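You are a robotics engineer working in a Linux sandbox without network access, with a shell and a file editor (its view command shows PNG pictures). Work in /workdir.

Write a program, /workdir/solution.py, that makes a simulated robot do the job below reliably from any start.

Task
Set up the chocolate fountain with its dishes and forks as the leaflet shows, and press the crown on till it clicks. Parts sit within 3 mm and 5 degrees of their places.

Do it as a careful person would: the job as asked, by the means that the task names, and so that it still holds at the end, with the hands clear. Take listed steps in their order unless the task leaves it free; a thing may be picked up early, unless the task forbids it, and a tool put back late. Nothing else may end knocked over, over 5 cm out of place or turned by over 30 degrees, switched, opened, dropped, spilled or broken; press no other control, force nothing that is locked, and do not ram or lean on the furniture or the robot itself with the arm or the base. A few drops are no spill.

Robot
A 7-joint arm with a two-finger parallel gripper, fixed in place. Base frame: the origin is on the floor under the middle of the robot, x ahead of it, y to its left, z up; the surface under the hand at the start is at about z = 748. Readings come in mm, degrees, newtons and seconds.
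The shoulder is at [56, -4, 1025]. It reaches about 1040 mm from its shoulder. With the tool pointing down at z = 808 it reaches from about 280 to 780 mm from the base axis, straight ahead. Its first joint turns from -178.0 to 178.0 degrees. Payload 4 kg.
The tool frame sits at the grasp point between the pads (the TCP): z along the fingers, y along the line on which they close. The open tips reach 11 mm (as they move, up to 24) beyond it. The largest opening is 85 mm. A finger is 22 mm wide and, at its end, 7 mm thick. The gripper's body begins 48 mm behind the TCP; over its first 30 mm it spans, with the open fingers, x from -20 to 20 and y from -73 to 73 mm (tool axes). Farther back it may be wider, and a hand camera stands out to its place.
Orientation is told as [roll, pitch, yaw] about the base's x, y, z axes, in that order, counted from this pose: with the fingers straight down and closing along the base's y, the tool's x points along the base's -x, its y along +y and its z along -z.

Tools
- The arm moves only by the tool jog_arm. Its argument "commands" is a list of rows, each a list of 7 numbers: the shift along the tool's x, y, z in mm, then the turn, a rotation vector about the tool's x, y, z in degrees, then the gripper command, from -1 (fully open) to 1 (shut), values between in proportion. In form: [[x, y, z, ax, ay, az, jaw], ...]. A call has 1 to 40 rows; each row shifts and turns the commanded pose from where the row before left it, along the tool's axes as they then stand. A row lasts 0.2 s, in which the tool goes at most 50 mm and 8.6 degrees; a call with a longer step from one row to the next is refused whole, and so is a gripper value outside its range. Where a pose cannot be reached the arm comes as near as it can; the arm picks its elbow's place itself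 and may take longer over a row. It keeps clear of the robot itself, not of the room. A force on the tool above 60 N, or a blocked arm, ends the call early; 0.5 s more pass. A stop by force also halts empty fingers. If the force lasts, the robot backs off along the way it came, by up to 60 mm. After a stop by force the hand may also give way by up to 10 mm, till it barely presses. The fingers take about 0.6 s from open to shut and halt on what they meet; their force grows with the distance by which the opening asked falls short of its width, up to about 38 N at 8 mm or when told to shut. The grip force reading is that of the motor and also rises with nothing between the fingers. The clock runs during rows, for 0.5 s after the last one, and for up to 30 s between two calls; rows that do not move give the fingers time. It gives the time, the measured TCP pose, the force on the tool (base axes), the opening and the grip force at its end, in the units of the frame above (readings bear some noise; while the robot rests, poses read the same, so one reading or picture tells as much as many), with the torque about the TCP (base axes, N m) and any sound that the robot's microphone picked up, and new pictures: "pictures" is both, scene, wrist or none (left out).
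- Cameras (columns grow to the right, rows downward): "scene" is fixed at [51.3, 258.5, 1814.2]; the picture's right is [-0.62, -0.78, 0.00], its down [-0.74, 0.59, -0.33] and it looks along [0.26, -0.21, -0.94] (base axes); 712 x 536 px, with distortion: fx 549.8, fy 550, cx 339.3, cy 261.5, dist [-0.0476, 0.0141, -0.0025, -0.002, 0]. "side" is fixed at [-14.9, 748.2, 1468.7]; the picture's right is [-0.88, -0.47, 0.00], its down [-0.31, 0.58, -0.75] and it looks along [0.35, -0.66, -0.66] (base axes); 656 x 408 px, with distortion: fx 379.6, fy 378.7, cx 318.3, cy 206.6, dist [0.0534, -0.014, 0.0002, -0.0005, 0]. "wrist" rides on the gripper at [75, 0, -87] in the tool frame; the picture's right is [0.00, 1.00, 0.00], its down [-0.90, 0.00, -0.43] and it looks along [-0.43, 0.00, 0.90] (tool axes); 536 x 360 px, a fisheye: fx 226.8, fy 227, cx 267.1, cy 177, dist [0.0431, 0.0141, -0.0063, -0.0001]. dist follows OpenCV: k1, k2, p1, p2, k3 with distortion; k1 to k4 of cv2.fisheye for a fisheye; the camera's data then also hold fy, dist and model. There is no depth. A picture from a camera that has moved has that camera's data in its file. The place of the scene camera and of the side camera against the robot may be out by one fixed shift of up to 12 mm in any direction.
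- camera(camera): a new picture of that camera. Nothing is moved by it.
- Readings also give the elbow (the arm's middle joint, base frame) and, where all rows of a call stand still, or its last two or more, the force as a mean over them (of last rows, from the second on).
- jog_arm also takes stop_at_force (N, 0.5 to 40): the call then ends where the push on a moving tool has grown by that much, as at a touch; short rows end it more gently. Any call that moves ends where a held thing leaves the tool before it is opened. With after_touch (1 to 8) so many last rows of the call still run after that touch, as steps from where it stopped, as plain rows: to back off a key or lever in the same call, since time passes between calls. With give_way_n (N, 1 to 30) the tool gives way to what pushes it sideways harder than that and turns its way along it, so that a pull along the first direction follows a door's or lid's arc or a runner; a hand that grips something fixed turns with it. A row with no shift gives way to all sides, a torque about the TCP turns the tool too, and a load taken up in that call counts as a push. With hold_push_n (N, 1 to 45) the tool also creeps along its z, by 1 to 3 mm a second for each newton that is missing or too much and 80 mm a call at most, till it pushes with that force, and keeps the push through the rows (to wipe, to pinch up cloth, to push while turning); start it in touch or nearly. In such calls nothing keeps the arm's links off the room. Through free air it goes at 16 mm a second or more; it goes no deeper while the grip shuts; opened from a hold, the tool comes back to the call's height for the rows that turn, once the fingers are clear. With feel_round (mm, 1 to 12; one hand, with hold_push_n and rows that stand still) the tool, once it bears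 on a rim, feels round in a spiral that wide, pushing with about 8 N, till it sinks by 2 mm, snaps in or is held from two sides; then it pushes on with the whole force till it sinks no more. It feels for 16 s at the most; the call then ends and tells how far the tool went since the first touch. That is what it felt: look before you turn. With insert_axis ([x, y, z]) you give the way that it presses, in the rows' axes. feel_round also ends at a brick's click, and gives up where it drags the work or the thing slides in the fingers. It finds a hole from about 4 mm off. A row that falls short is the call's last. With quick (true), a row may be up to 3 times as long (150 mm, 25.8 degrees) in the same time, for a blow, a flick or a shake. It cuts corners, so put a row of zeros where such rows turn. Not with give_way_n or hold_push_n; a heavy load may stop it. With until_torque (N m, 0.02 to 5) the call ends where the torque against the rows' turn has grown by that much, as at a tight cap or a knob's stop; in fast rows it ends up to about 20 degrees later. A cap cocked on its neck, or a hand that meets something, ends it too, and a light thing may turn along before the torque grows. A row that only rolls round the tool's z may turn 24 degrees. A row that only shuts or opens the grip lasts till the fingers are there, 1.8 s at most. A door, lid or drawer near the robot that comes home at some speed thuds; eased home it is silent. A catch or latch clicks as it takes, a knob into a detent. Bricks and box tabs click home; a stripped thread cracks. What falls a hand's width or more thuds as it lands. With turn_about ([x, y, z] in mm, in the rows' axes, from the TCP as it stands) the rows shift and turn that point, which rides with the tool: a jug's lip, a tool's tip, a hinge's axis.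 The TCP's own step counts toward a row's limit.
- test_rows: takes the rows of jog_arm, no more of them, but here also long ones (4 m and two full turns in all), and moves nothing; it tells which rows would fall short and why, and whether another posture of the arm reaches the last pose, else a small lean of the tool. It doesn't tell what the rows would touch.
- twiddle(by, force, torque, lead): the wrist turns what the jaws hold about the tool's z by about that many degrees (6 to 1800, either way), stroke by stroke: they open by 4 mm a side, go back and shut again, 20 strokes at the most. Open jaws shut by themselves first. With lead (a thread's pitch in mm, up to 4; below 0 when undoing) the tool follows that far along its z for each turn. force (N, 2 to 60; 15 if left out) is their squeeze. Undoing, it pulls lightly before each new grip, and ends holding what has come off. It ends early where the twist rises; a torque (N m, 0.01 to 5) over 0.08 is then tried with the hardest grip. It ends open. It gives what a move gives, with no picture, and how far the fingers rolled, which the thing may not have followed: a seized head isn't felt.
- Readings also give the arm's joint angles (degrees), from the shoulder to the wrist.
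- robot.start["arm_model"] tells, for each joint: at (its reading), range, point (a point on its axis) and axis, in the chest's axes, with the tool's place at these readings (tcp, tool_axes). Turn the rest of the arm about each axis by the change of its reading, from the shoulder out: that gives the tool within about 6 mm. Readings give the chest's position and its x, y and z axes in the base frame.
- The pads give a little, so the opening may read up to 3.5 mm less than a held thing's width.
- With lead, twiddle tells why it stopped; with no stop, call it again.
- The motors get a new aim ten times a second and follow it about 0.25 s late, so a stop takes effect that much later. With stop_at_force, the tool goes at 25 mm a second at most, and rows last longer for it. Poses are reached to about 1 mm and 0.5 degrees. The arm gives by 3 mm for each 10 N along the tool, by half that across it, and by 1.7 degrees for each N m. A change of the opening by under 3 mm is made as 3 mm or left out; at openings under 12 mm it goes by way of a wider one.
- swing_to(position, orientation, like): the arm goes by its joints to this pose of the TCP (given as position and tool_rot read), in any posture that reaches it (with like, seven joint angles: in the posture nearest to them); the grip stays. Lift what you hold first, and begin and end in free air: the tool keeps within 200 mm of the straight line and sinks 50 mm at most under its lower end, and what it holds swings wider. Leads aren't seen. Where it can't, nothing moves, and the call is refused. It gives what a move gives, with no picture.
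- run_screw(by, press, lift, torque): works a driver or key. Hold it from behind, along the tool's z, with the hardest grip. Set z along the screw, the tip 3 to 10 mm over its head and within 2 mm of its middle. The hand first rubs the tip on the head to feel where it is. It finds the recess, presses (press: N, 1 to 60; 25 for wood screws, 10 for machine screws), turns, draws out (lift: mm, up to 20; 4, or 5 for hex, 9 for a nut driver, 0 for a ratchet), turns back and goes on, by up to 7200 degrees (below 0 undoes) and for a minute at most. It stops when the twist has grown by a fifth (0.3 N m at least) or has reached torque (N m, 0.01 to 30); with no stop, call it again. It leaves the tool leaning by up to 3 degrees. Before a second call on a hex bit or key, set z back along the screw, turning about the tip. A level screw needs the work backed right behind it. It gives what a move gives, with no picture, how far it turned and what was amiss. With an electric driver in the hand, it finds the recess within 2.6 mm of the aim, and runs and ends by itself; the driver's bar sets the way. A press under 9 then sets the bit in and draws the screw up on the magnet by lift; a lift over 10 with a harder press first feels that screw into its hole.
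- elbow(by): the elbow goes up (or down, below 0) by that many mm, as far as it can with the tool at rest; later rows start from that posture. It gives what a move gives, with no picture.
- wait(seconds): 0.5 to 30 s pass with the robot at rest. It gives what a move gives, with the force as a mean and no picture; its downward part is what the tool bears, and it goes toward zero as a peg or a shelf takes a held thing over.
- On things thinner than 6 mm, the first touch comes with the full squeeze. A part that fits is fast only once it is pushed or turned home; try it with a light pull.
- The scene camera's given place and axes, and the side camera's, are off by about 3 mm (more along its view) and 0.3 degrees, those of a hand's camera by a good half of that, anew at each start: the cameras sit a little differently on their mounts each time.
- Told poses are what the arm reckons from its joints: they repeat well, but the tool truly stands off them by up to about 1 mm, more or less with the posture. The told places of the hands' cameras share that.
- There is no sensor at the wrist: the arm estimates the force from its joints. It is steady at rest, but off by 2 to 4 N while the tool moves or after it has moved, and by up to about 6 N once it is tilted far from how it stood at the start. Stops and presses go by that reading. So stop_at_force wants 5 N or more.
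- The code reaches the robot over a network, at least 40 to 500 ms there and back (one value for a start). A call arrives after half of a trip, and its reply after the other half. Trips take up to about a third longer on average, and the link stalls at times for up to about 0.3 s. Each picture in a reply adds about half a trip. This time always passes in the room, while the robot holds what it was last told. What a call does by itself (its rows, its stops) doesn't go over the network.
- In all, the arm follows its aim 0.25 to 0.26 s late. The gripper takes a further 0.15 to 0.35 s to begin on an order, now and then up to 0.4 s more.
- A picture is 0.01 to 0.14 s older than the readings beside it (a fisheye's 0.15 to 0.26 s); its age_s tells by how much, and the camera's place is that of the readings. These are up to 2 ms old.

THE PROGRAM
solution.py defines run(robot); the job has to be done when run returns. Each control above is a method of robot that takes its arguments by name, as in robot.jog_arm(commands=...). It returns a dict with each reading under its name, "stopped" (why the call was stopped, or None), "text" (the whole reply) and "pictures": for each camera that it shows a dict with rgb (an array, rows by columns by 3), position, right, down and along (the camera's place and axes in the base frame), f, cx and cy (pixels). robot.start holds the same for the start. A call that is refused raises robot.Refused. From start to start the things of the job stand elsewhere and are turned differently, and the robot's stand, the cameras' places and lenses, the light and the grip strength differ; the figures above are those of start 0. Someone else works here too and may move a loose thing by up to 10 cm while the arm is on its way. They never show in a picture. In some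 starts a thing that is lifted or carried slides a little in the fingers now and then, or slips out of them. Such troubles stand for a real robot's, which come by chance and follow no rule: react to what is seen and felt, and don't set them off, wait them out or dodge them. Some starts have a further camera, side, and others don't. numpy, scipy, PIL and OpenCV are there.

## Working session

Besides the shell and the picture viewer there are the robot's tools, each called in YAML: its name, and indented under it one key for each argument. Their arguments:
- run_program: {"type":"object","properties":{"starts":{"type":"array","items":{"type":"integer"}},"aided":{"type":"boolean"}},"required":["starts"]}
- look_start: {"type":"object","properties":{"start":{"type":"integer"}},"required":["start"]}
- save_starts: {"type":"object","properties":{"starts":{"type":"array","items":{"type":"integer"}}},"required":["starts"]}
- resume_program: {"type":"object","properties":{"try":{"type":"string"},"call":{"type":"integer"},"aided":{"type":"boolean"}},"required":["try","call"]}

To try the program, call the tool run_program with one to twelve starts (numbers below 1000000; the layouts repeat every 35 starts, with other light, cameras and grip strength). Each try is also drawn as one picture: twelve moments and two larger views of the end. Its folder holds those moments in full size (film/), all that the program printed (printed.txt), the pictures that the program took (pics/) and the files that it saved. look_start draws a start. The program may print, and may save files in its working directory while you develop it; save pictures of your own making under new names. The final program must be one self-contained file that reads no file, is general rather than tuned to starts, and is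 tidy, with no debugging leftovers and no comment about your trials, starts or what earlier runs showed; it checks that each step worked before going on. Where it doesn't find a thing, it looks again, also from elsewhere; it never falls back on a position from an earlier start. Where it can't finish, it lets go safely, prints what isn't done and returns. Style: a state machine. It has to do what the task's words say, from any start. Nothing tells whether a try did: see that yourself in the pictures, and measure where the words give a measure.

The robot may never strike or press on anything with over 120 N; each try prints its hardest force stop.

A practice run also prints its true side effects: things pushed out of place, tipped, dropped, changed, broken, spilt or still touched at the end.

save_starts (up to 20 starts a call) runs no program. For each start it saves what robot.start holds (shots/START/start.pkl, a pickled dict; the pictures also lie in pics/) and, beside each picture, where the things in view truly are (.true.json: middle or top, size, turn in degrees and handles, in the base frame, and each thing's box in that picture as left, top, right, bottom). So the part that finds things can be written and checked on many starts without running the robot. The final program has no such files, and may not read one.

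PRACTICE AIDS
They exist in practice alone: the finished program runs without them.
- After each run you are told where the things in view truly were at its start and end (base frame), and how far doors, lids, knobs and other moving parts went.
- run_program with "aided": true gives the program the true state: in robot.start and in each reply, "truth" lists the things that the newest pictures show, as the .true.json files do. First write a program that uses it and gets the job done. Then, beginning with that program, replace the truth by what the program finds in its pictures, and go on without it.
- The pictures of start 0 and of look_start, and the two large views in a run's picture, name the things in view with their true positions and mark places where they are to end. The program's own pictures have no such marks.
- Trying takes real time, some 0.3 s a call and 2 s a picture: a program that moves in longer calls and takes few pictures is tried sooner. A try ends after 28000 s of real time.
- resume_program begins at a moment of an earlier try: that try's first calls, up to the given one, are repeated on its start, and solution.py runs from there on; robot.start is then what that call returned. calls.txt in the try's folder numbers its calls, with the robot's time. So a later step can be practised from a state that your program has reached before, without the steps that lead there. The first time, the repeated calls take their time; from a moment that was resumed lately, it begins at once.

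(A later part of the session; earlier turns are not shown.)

```bash
cd /workdir && cat src/p0_head.py src/p1_arm.py src/p2_shapes.py
```

```text
"""Sets up the chocolate fountain with its dishes and forks, and presses the crown on.

All parts are round, so each is described by a profile and has a pose made of the middle of its
foot and its axis. Poses are found by fitting the profiles to the edges in wrist pictures.
Lengths are in mm, angles in degrees, forces in N, places in the robot's base frame.
"""
import copy
from dataclasses import dataclass, field
from enum import Enum, auto
from itertools import product

import cv2
import numpy as np
from scipy.spatial.transform import Rotation

UP = np.array([0.0, 0.0, 1.0])
TABLE_Z = 748.0
MAT_THICKNESS = 12.0


# ---------------------------------------------------------------- geometry

def unit(v):
    return v / (np.linalg.norm(v, axis=-1, keepdims=True) + 1e-12)


def rotation(vector):
    """Rotation matrix of a rotation vector in degrees."""
    return cv2.Rodrigues(np.radians(np.asarray(vector, float)))[0]


def rotation_vector(matrix):
    return Rotation.from_matrix(matrix).as_rotvec(degrees=True)


def heading(angle):
    return np.array([np.cos(np.radians(angle)), np.sin(np.radians(angle)), 0.0])


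def flat_distance(a, b):
    return np.linalg.norm((a - b)[:2])


def azimuth(v):
    return np.degrees(np.arctan2(v[1], v[0]))


def wrapped(angle):
    return (angle + 180.0) % 360.0 - 180.0


def angle_between(a, b):
    return np.degrees(np.arccos(np.clip(np.dot(a, b), -1.0, 1.0)))


def across(axis):
    """Two unit vectors at right angles to the axis and to each other."""
    first = unit(np.cross(axis, [0.0, 1.0, 0.0] if abs(axis[1]) < 0.8 else UP))
    return first, np.cross(axis, first)


@dataclass
class Pose:
    origin: np.ndarray
    turn: np.ndarray = field(default_factory=lambda: np.eye(3))

    @classmethod
    def along(cls, origin, axis):
        return cls(origin, np.column_stack([*across(axis), axis]))

    @property
    def axis(self):
        return self.turn[:, 2]

    @property
    def tilt(self):
        return angle_between(self.axis, UP)

    def world(self, points):
        return self.origin + np.asarray(points, float) @ self.turn.T

    def local(self, points):
        return (points - self.origin) @ self.turn

    def carrying(self, inner):
        return Pose(self.world(inner.origin), self.turn @ inner.turn)

    def relative(self, outer):
        return Pose(self.local(outer.origin), self.turn.T @ outer.turn)

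    def shifted(self, shift):
        return Pose(self.origin + shift, self.turn)

    def at_height(self, z):
        return self.shifted((z - self.origin[2]) * UP)

    def moved(self, twist, pivot):
        """Shifted by twist[:3] and turned about the pivot by twist[3:]."""
        turn = rotation(twist[3:])
        return Pose(pivot + twist[:3] + turn @ (self.origin - pivot), turn @ self.turn)


FLIP = np.diag([1.0, -1.0, -1.0])
TOOL_AT_ZERO = np.diag([-1.0, 1.0, -1.0])
CAMERA_IN_TOOL = np.array([75.0, 0.0, -87.0])


def hand_axes(facing, lean, roll=0.0):
    """Tool axes with the camera on the side `facing` and the fingertips leaning that way."""
    return rotation([0, 0, facing]) @ rotation([roll, 0, 0]) @ rotation([0, -lean, 0]) @ FLIP


def hand_angles(axes):
    facing, roll, lean = Rotation.from_matrix(axes @ FLIP).as_euler("ZXY", degrees=True)
    return np.array([facing, -lean, roll])


def fingertip_reach(opening):
    """How far the fingertips stand beyond the TCP; they swing forward as they shut."""
    return np.sqrt(57.15 ** 2 - (opening / 2 - 5) ** 2) - 32.1


# ---------------------------------------------------------------- the arm

class Kinematics:
    """Tells which poses the arm reaches with its elbow up, from the robot's own arm model."""

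    FREE = [0, 1, 3, 4, 5, 6]

    def __init__(self, start):
        model = start["arm_model"]
        origin, chest = np.array(start["chest position"]), np.array(start["chest axes"]).T
        self.rest = np.array(model["at"])
        self.limits = np.array(model["range"]) + [3.0, -3.0]
        self.limits[3, 0] += 7.0
        self.points = np.array(model["point"]) @ chest.T + origin
        self.axes = unit(np.array(model["axis"]) @ chest.T)
        self.tcp = chest @ model["tcp"] + origin
        self.tool = chest @ np.array(model["tool_axes"]).T
        self.column = self.points[0] * [1, 1, 0]

    def bearing(self, point):
        return azimuth(point - self.column)

    def radius(self, point):
        return flat_distance(point, self.column)

    def twist(self, pose):
        """How far the camera's side of the hand is turned from pointing away from the column."""
        return wrapped(hand_angles(pose.turn)[0] - self.bearing(pose.origin))

    def forward(self, joints):
        turn, shift, points, axes = np.eye(3), np.zeros(3), [], []
        for point, axis, angle in zip(self.points, self.axes, joints - self.rest):
            points.append(turn @ point + shift)
            axes.append(turn @ axis)
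            step = rotation(axis * angle)
            shift, turn = shift + turn @ (point - step @ point), turn @ step
        return turn @ self.tcp + shift, turn @ self.tool, np.array(points), np.array(axes)

    def solve(self, pose):
        """Joint angles for the tool's pose, or None where it is out of reach."""
        joints = np.array([self.bearing(pose.origin), 35, 0, 80, 0, 60, np.clip(self.twist(pose), -160, 160)], float)
        for _ in range(30):
            tcp, tool, points, spins = self.forward(joints)
            error = np.r_[(pose.origin - tcp) / 300, cv2.Rodrigues(pose.turn @ tool.T)[0].ravel()]
            if np.linalg.norm(error) < 2e-3:
                return joints
            jacobian = np.vstack([np.cross(spins, tcp - points).T / 300, spins.T])[:, self.FREE]
            step = np.degrees(np.linalg.solve(jacobian.T @ jacobian + 0.002 * np.eye(6), jacobian.T @ error))
            joints[self.FREE] += step * min(1.0, 25 / np.abs(step).max())
            joints = np.clip(joints, *self.limits.T)
        return None

    def reaches(self, *poses):
        return all(self.solve(pose) is not None for pose in poses)

    def wrist_bent(self, pose):
        """Whether the arm reaches the pose with its wrist bent enough not to turn over on the way on."""
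        joints = self.solve(pose)
        return joints is not None and joints[5] > 18

    def arc(self, start, end):
        """Poses from start to end that go round the arm's column and never wind the wrist up."""
        first, last = (np.array([self.bearing(pose.origin), self.radius(pose.origin), pose.origin[2],
                                 self.twist(pose), *hand_angles(pose.turn)[1:]]) for pose in (start, end))
        count = int(max(np.linalg.norm(end.origin - start.origin) / 30, np.abs(last - first)[3:].max() / 7)) + 1
        return [Pose(self.column + radius * heading(bearing) + z * UP, hand_axes(bearing + twist, lean, roll))
                for bearing, radius, z, twist, lean, roll in np.linspace(first, last, count + 1)[1:]]


class Arm:
    """Moves the tool through poses of the base frame and keeps the newest readings."""

    def __init__(self, robot):
        self.robot = robot
        self.model = Kinematics(robot.start)
        self.jaw = -1.0
        self.read(robot.start)
        self.aim = self.pose

    def read(self, reply):
        self.reply = reply
        turn = Rotation.from_euler("xyz", reply["tool_rot"], degrees=True).as_matrix() @ TOOL_AT_ZERO
        self.pose = Pose(np.array(reply["position"], float), turn)
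        self.opening = reply["opening"]

    def jog(self, rows, **options):
        self.read(self.robot.jog_arm(commands=[[*row, self.jaw] for row in rows], pictures="none", **options))

    def stay(self, rows, **options):
        self.jog([[0] * 6] * rows, **options)

    def is_at(self, pose):
        return (np.linalg.norm(self.pose.origin - pose.origin) < 5
                and np.linalg.norm(rotation_vector(self.pose.turn.T @ pose.turn)) < 3)

    def is_blocked(self):
        return bool(self.reply["stopped"]) or np.linalg.norm(self.reply["force"]) > 9

    def follow(self, poses, step=40.0, **options):
        """Goes through the poses at `step` mm a row; tells whether it got to the last one."""
        rows, stations = [], []
        for pose in poses:
            shift, turn = pose.origin - self.aim.origin, rotation_vector(self.aim.turn.T @ pose.turn)
            count = int(max(np.linalg.norm(shift) / step, np.linalg.norm(turn) / 8)) + 1
            for i in range(count):
                local = (self.aim.turn @ rotation(turn * i / count)).T @ shift / count
                rows.append([*local.tolist(), *(turn / count).tolist()])
                stations.append(Pose(self.aim.origin + shift * (i + 1) / count,
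                                     self.aim.turn @ rotation(turn * (i + 1) / count)))
            self.aim = pose
        if not options:
            rows.append([0] * 6)
            stations.append(self.aim)
        for first in range(0, len(rows), 40):
            self.jog(rows[first:first + 40], **options)
            if self.reply["stopped"] or not self.is_at(stations[first:first + 40][-1]):
                self.aim = self.pose
                return False
        return True

    def move(self, pose, **options):
        return self.follow([pose], **options)

    def feel_to(self, pose, force=8):
        """Goes slowly to the pose, or as far as a first touch."""
        return self.move(pose, step=5, stop_at_force=force)

    def settle(self, pose):
        """Corrects the aim until the measured pose is the wanted one."""
        for _ in range(4):
            error = rotation_vector(self.aim.turn.T @ self.pose.turn)
            self.aim = Pose((self.aim.origin + self.pose.origin) / 2, self.aim.turn @ rotation(error / 2))
            if not self.move(pose, step=15):
                return False
            if flat_distance(self.pose.origin, pose.origin) < 0.5:
                break
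        return True

    def grip(self, opening):
        self.jaw = float(np.clip(1 - 2 * opening / 85, -1, 1))
        self.stay(4)

    def lift_elbow(self):
        """Takes the elbow back to its highest place, from which it drifts in long moves."""
        if abs(self.reply["joint angles"][2]) > 20:
            self.read(self.robot.elbow(by=150))

    def swing(self, pose):
        """Goes to the pose by the joints, which also puts the elbow back in its usual place."""
        joints = self.model.solve(pose)
        if joints is None:
            return False
        angles = Rotation.from_matrix(pose.turn @ TOOL_AT_ZERO).as_euler("xyz", degrees=True)
        try:
            self.read(self.robot.swing_to(position=pose.origin.tolist(), orientation=angles.tolist(),
                                          like=joints.tolist()))
        except self.robot.Refused:
            return False
        self.aim = self.pose
        return not self.reply["stopped"] and self.is_at(pose)


# ---------------------------------------------------------------- what the things look like

def circle(radius, z, count):
    angles = (np.arange(count) + 0.5) * 2 * np.pi / count
    cos, sin = np.cos(angles), np.sin(angles)
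    return np.column_stack([radius * cos, radius * sin, np.full(count, z)]), np.column_stack([-sin, cos, 0 * cos])


class RoundShape:
    """A solid of revolution.

    profile: (radius, height, edge, side) round its section; `edge` tells how plainly that corner
    shows as a ring, `side` how plainly the wall from there to the next corner shows in outline.
    """

    MARGIN = 50

    def __init__(self, profile):
        self.profile = np.array(profile, float)
        radii, heights = self.profile[:, 0], self.profile[:, 1]
        self.radius, self.height = radii.max(), heights.max()
        self.middle = np.array([0, 0, (heights.min() + self.height) / 2])
        rise = np.diff(heights)
        rise[np.abs(rise) < 0.01] = 0.01
        self.slope = np.diff(radii) / rise
        self.offset = radii[:-1] - self.slope * heights[:-1]
        self.low = np.minimum(heights[:-1], heights[:-1] + rise)
        self.high = np.maximum(heights[:-1], heights[:-1] + rise)
        self.hull = np.vstack([circle(radius, z, 16)[0] for radius, z in self.profile[:, :2]])
        section = np.ones((2 * int(self.height + 2 * self.MARGIN), 2 * int(self.radius + self.MARGIN)), np.uint8)
        cv2.fillPoly(section, [np.rint(2 * (self.profile[:, :2] + [0, self.MARGIN])).astype(np.int32)], 0)
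        self.distances = cv2.distanceTransform(section, cv2.DIST_L2, 5) / 2
        self.thinning = 2 if self.radius > 15 else 1
        self.rings = []
        for radius, z, edge, _ in self.profile[self.profile[:, 2] > 0]:
            count = int(np.clip(1.6 * radius, 16, 56))
            self.rings.append((*circle(radius, z, count), np.full(count, edge * 2 * np.pi * radius / count)))

    def distance(self, points):
        """How near the points come to the solid, up to about MARGIN."""
        cells = np.column_stack([points[:, 2] + self.MARGIN, np.hypot(points[:, 0], points[:, 1])])
        rows, columns = np.clip(np.rint(2 * cells).astype(int), 0, np.array(self.distances.shape) - 1).T
        return self.distances[rows, columns].min()

    def skin(self, index):
        """Points and outward normals on the surface between a corner and the next."""
        (r1, z1), (r2, z2) = self.profile[index:index + 2, :2]
        shares = (0.5,) if np.hypot(r2 - r1, z2 - z1) < 8 else (0.3, 0.65)
        points = np.vstack([circle(r1 + share * (r2 - r1), z1 + share * (z2 - z1), 12)[0] for share in shares])
        return points, unit((z2 - z1) * unit(points * [1, 1, 0]) - (r2 - r1) * UP)

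    def resting(self, place, support, tilt, direction):
        """The pose with its middle over the place and its lowest point on the support."""
        pose = Pose.along(np.zeros(3), rotation(tilt * heading(direction + 90)) @ UP)
        x, y, _ = place - pose.world(self.middle)
        return Pose(np.array([x, y, support - pose.world(self.hull)[:, 2].min()]), pose.turn)

    def hides(self, points, eye):
        """Which of the points the solid covers, seen from the eye."""
        ray = unit(eye - points)
        z, dz = points[:, 2:], ray[:, 2:]
        radius, growth = self.offset + self.slope * z, self.slope * dz
        a = (ray[:, :2] ** 2).sum(1)[:, None] - growth ** 2 + 1e-12
        b = (points * ray)[:, :2].sum(1)[:, None] - radius * growth
        c = (points[:, :2] ** 2).sum(1)[:, None] - radius ** 2
        root = b * b - a * c
        hidden = np.zeros(len(points), bool)
        for sign in (-1, 1):
            distance = (sign * np.sqrt(np.maximum(root, 0)) - b) / a
            level = z + distance * dz
            hidden |= ((root > 0) & (distance > 1.5) & (level >= self.low) & (level <= self.high)).any(1)
        return hidden

    def contours(self, eye):
        """Points, directions and weights of the edges that show from the eye."""
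        pieces = list(self.rings)
        for (r1, z1, _, side), (r2, z2, _, _) in zip(self.profile[:-1], self.profile[1:]):
            if not side:
                continue
            cosine = (r1 + (r2 - r1) / (z2 - z1) * (eye[2] - z1)) / (np.hypot(*eye[:2]) + 1e-9)
            if abs(cosine) >= 1:
                continue
            length = np.hypot(r2 - r1, z2 - z1)
            count = int(length / 4) + 1
            for sign in (-1, 1):
                outward = heading(azimuth(eye) + sign * np.degrees(np.arccos(cosine)))
                first, line = (r1 + 0.02) * outward + z1 * UP, (r2 - r1) * outward + (z2 - z1) * UP
                points = first + np.outer((np.arange(count) + 0.5) / count, line)
                pieces.append((points, np.tile(unit(line), (count, 1)), np.full(count, side * length / count)))
        points, directions, weights = (np.concatenate(column) for column in zip(*pieces))
        shown = ~self.hides(points, eye)
        return points[shown], directions[shown], weights[shown]


def tier_shape(rim, bore, collar, top):
    neck = top - 14
    return RoundShape([(rim, 0.8, 1, 0.5), (0.72 * rim, 0.55 * neck, 0, 0.5), (collar, neck, 0, 0.5),
                       (collar, top, 0.7, 0), (bore, top, 1.5, 0), (bore, neck - 2.5, 0.4, 0), (rim - 2, 0, 0, 0)])


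BASIN = RoundShape([(5, 3.5, 1.5, 0), (5, 0, 0, 0), (49, 0, 0, 0.7), (69.4, 30, 1, 0), (46.8, 3.5, 0.4, 0),
                    (26, 3.5, 0, 0), (26, 21, 0.7, 0), (20.9, 20, 1, 0), (20.9, 3.5, 0, 0), (5, 3.5, 0, 0)])
AUGER = RoundShape([(0, 0, 0, 0), (7.8, 0, 1, 1), (7.8, 118, 0, 0), (4, 118, 0, 1), (4, 130, 1, 0), (0, 130, 0, 0)])
TOWER = RoundShape([(8.5, 0, 0.5, 0), (20.5, 0, 1, 1), (20.5, 47, 0.7, 0), (17.8, 47, 0, 1), (17.8, 77, 0.6, 0),
                    (15.3, 77, 0, 1), (15.3, 107, 0.7, 0), (12.8, 107, 0, 1), (12.8, 137, 1, 0),
                    (8.5, 137, 1.5, 0), (8.5, 0, 0, 0)])
LARGE_TIER = tier_shape(60, 18.1, 22.2, 33)
MIDDLE_TIER = tier_shape(49, 15.6, 19.6, 29.6)
SMALL_TIER = tier_shape(38, 13.1, 17.0, 26.5)
CROWN = RoundShape([(13, 0, 0, 0), (17, 0, 0.7, 1), (17, 13, 0, 1), (21, 24, 1, 0), (15, 13, 0.6, 0),
                    (8.5, 13, 1.5, 0), (8.5, 9, 0, 0), (13, 9, 0, 0), (13, 0, 0, 0)])
DISH = RoundShape([(0, 0, 0, 0), (21.7, 0, 0.7, 1), (24.2, 37, 1, 0), (21.1, 37, 1, 0), (21, 34, 0, 0), (0, 39, 0, 0)])
FORK = RoundShape([(1.5, 0, 0, 0), (1.5, 54, 0, 0), (6.4, 54, 1, 1), (6.4, 101, 1, 0), (0, 102, 0, 0)])
FORK_TUBE = RoundShape([(0, -3, 0, 0), (8.5, -3, 0, 0), (8.5, 54, 0, 0), (0, 54, 0, 0)])
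AUGER_PEG = RoundShape([(0, 0, 0, 0), (4, 0, 0, 0), (4, 20, 0, 0), (0, 20, 0, 0)])


class TrayShape:
    """The fountain's base with its tray; the origin is on the table under the fountain's axis."""

    TOP = 16.0
    CORNERS = np.array([(82, 130, TOP), (-162, 130, TOP), (-162, -130, TOP), (82, -130, TOP)])
    HOLDERS = {"green": (22, 108), "blue": (-52, 108), "orange": (22, -108), "purple": (-52, -108)}
    RECESSES = {"strawberry": (-126, 96), "marshmallow": (-126, 32), "banana": (-126, -32), "fudge": (-126, -96)}
    DRUM = RoundShape([(0, TOP, 0, 0), (67.6, TOP, 1, 0), (56, 60, 0, 0), (52.3, 60, 0.4, 0), (52.3, 56, 0, 0),
                       (4, 56, 0, 0), (4, 76, 0, 0), (0, 76, 0, 0)])
    HOLDER = RoundShape([(8.8, TOP, 0, 0), (8.8, 52.5, 1.5, 0), (8.8, 71, 1.5, 0), (4, 70.5, 2, 0), (4, TOP, 0, 0)])
    RECESS = RoundShape([(22.5, TOP, 0.7, 0), (22.5, 8, 0, 0)])
    middle = np.array([-40, 0, 40.0])
    thinning = 5

    def __init__(self):
        self.members = [(self.DRUM, np.zeros(3))]
        self.members += [(self.HOLDER, np.array([x, y, 0.0])) for x, y in self.HOLDERS.values()]
        self.members += [(self.RECESS, np.array([x, y, 0.0])) for x, y in self.RECESSES.values()]

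    def contours(self, eye):
        pieces = []
        for shape, place in self.members:
            points, directions, weights = shape.contours(eye - place)
            pieces.append((points + place, directions, weights))
        for first, last in zip(self.CORNERS, np.roll(self.CORNERS, 1, 0)):
            points = np.linspace(first, last, 26)[1:-1]
            pieces.append((points, np.tile(unit(last - first), (24, 1)), np.full(24, 4.0)))
        points, directions, weights = (np.concatenate(column) for column in zip(*pieces))
        shown = ~self.DRUM.hides(points, eye)
        return points[shown], directions[shown], weights[shown]


TRAY = TrayShape()


def hand_blocks(opening):
    """The fingers, their links and the palm as blocks: eight corners each, in the tool frame."""
    half, tip = opening / 2, fingertip_reach(opening)
    sections = [(11, [(half, tip), (half + 7.5, tip), (half + 7.5, tip - 38), (half, tip - 38)]),
                (13.5, [(half + 7, tip - 20), (half + 26, tip - 48), (half + 24, tip - 58), (half + 2, tip - 44)]),
                (19.5, [(half + 3, tip - 42), (half + 14, tip - 42), (20, -84), (6, -78)]),
                (10, [(half + 18, tip - 46), (half + 31, tip - 48), (half / 3 + 60, -88), (half / 3 + 46, -88)]),
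                (30, [(0, -59), (38, -63), (42, -110), (0, -110)])]
    return np.array([[(x, side * y, z) for x in (-depth, depth) for y, z in section]
                     for depth, section in sections for side in (-1, 1)])


def hand_points(opening):
    """Points all over the hand, the wrist and the camera, in the tool frame."""
    camera = np.array([(x, y, z) for y in (-23, 23) for x, z in ((55, -66), (100, -72), (100, -120), (55, -120))])
    points = [circle(46, z, 24)[0] for z in range(-110, -330, -14)]
    for block in [*hand_blocks(opening), camera]:
        near, far = block[:4], block[4:]
        rim = [np.linspace(a, b, int(np.linalg.norm(a - b) / 9) + 2) for a, b in zip(near, np.roll(near, 1, 0))]
        points += [np.vstack(rim) + share * (far[0] - near[0]) for share in (0, 0.25, 0.5, 0.75, 1)]
    return np.vstack(points)


# ---------------------------------------------------------------- the parts

@dataclass(frozen=True)
class Tint:
    """A range of colours: hue in degrees, saturation and brightness from 0 to 1."""
    hue: float
    hue_spread: float
    saturation: tuple
    brightness: tuple = (0.1, 1.0)

    def likeness(self, hsv):
        def within(value, low, high, margin):
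            return np.clip(1 + np.minimum(value - low, high - value) / margin, 0, 1)

        return (within(wrapped(hsv[..., 0] - self.hue), -self.hue_spread, self.hue_spread, 0.5 * self.hue_spread)
                * within(hsv[..., 1], *self.saturation, 0.08) * within(hsv[..., 2], *self.brightness, 0.1))


@dataclass(eq=False)
class Part:
    name: str
    shape: RoundShape
    tints: dict                # colour of the surface that begins at each of these profile corners
    seat: tuple                # where its foot ends, in the tray's frame
    entry: float               # height of its foot when it starts onto its seat
    grip_band: tuple           # the pads stay above the first height and bear round the second
    grip_width: float
    leans: tuple               # the hand's lean against its axis: best, least, most
    resting_tilt: float = 0.0  # how it leans when it lies over a mat's edge
    stand: RoundShape = None   # what it comes on, if it does not stand by itself
    centred_on: str = None

    def __post_init__(self):
        self.patches = [(tint, *self.shape.skin(index)) for index, tint in self.tints.items()]

    @property
    def in_fountain(self):
        return self.seat[:2] == (0, 0)

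    @property
    def seat_tolerance(self):
        """How far above its seat a touch still means that the part is home."""
        return 3.0 if self.shape is BASIN else min((self.entry - self.seat[2]) / 2, 6.0)

    def hold(self, lean):
        """Its pose in the tool frame when it is gripped with the hand at this lean."""
        x = -np.clip(lean / 6, -6, 6)
        height = self.grip_band[0] + (11 - abs(x)) * abs(np.sin(np.radians(lean)))
        turn = hand_axes(0, lean).T
        return Pose(np.array([x, 0, fingertip_reach(self.grip_width)]) - height * turn[:, 2], turn)


STEEL = Tint(0, 180, (0, 0.4), (0, 1))
DISH_TINTS = {"fudge": (Tint(24, 9, (0.3, 1)), Tint(33, 7, (0.45, 0.88), (0.25, 1))),
              "banana": (Tint(52, 14, (0.3, 1)), Tint(58, 22, (0.08, 0.4), (0.5, 1))),
              "marshmallow": (Tint(-25, 35, (0.1, 0.45), (0.3, 1)), Tint(0, 180, (0, 0.14), (0.5, 1))),
              "strawberry": (Tint(0, 11, (0.4, 1)), Tint(1, 9, (0.65, 1)))}
FORK_TINTS = {"green": Tint(124, 28, (0.28, 1)), "blue": Tint(218, 13, (0.4, 1)),
              "orange": Tint(28, 13, (0.5, 1), (0.45, 1)), "purple": Tint(276, 30, (0.28, 1))}

PARTS = [
    Part("basin", BASIN, {3: STEEL}, (0, 0, 56), 78, (6, 15), 52, (30, 15, 40)),
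    Part("auger", AUGER, {1: Tint(0, 180, (0, 0.25), (0.4, 1))}, (0, 0, 60), 80, (96, 110), 15, (10, -10, 65),
         stand=AUGER_PEG),
    Part("tower", TOWER, {3: STEEL, 7: STEEL}, (0, 0, 60), 192, (110, 124), 25.3, (15, -10, 35), centred_on="basin"),
    Part("large tier", LARGE_TIER, {0: STEEL}, (0, 0, 90), 198, (20.5, 28), 44.5, (35, 35, 45), 9, centred_on="tower"),
    Part("middle tier", MIDDLE_TIER, {0: STEEL}, (0, 0, 123), 198, (17.5, 25), 39, (25, 15, 45), 9, centred_on="tower"),
    Part("small tier", SMALL_TIER, {0: STEEL}, (0, 0, 156), 198, (14.5, 22), 33.8, (25, 5, 45), 9, centred_on="tower"),
    Part("crown", CROWN, {3: STEEL}, (0, 0, 189), 198, (5, 23), 39, (10, -30, 40), 23, centred_on="tower"),
    *(Part(f"{food} dish", DISH, {1: wall, 2: wall, 4: filling}, (*TRAY.RECESSES[food], 8), 17, (16, 35), 48,
           (5, -35, 35), 22) for food, (wall, filling) in DISH_TINTS.items()),
    *(Part(f"{colour} fork", FORK, {2: tint}, (*TRAY.HOLDERS[colour], 16), 71, (70, 86), 12.8, (5, -10, 65),
           stand=FORK_TUBE) for colour, tint in FORK_TINTS.items()),
]
PART_NAMED = {part.name: part for part in PARTS}
```

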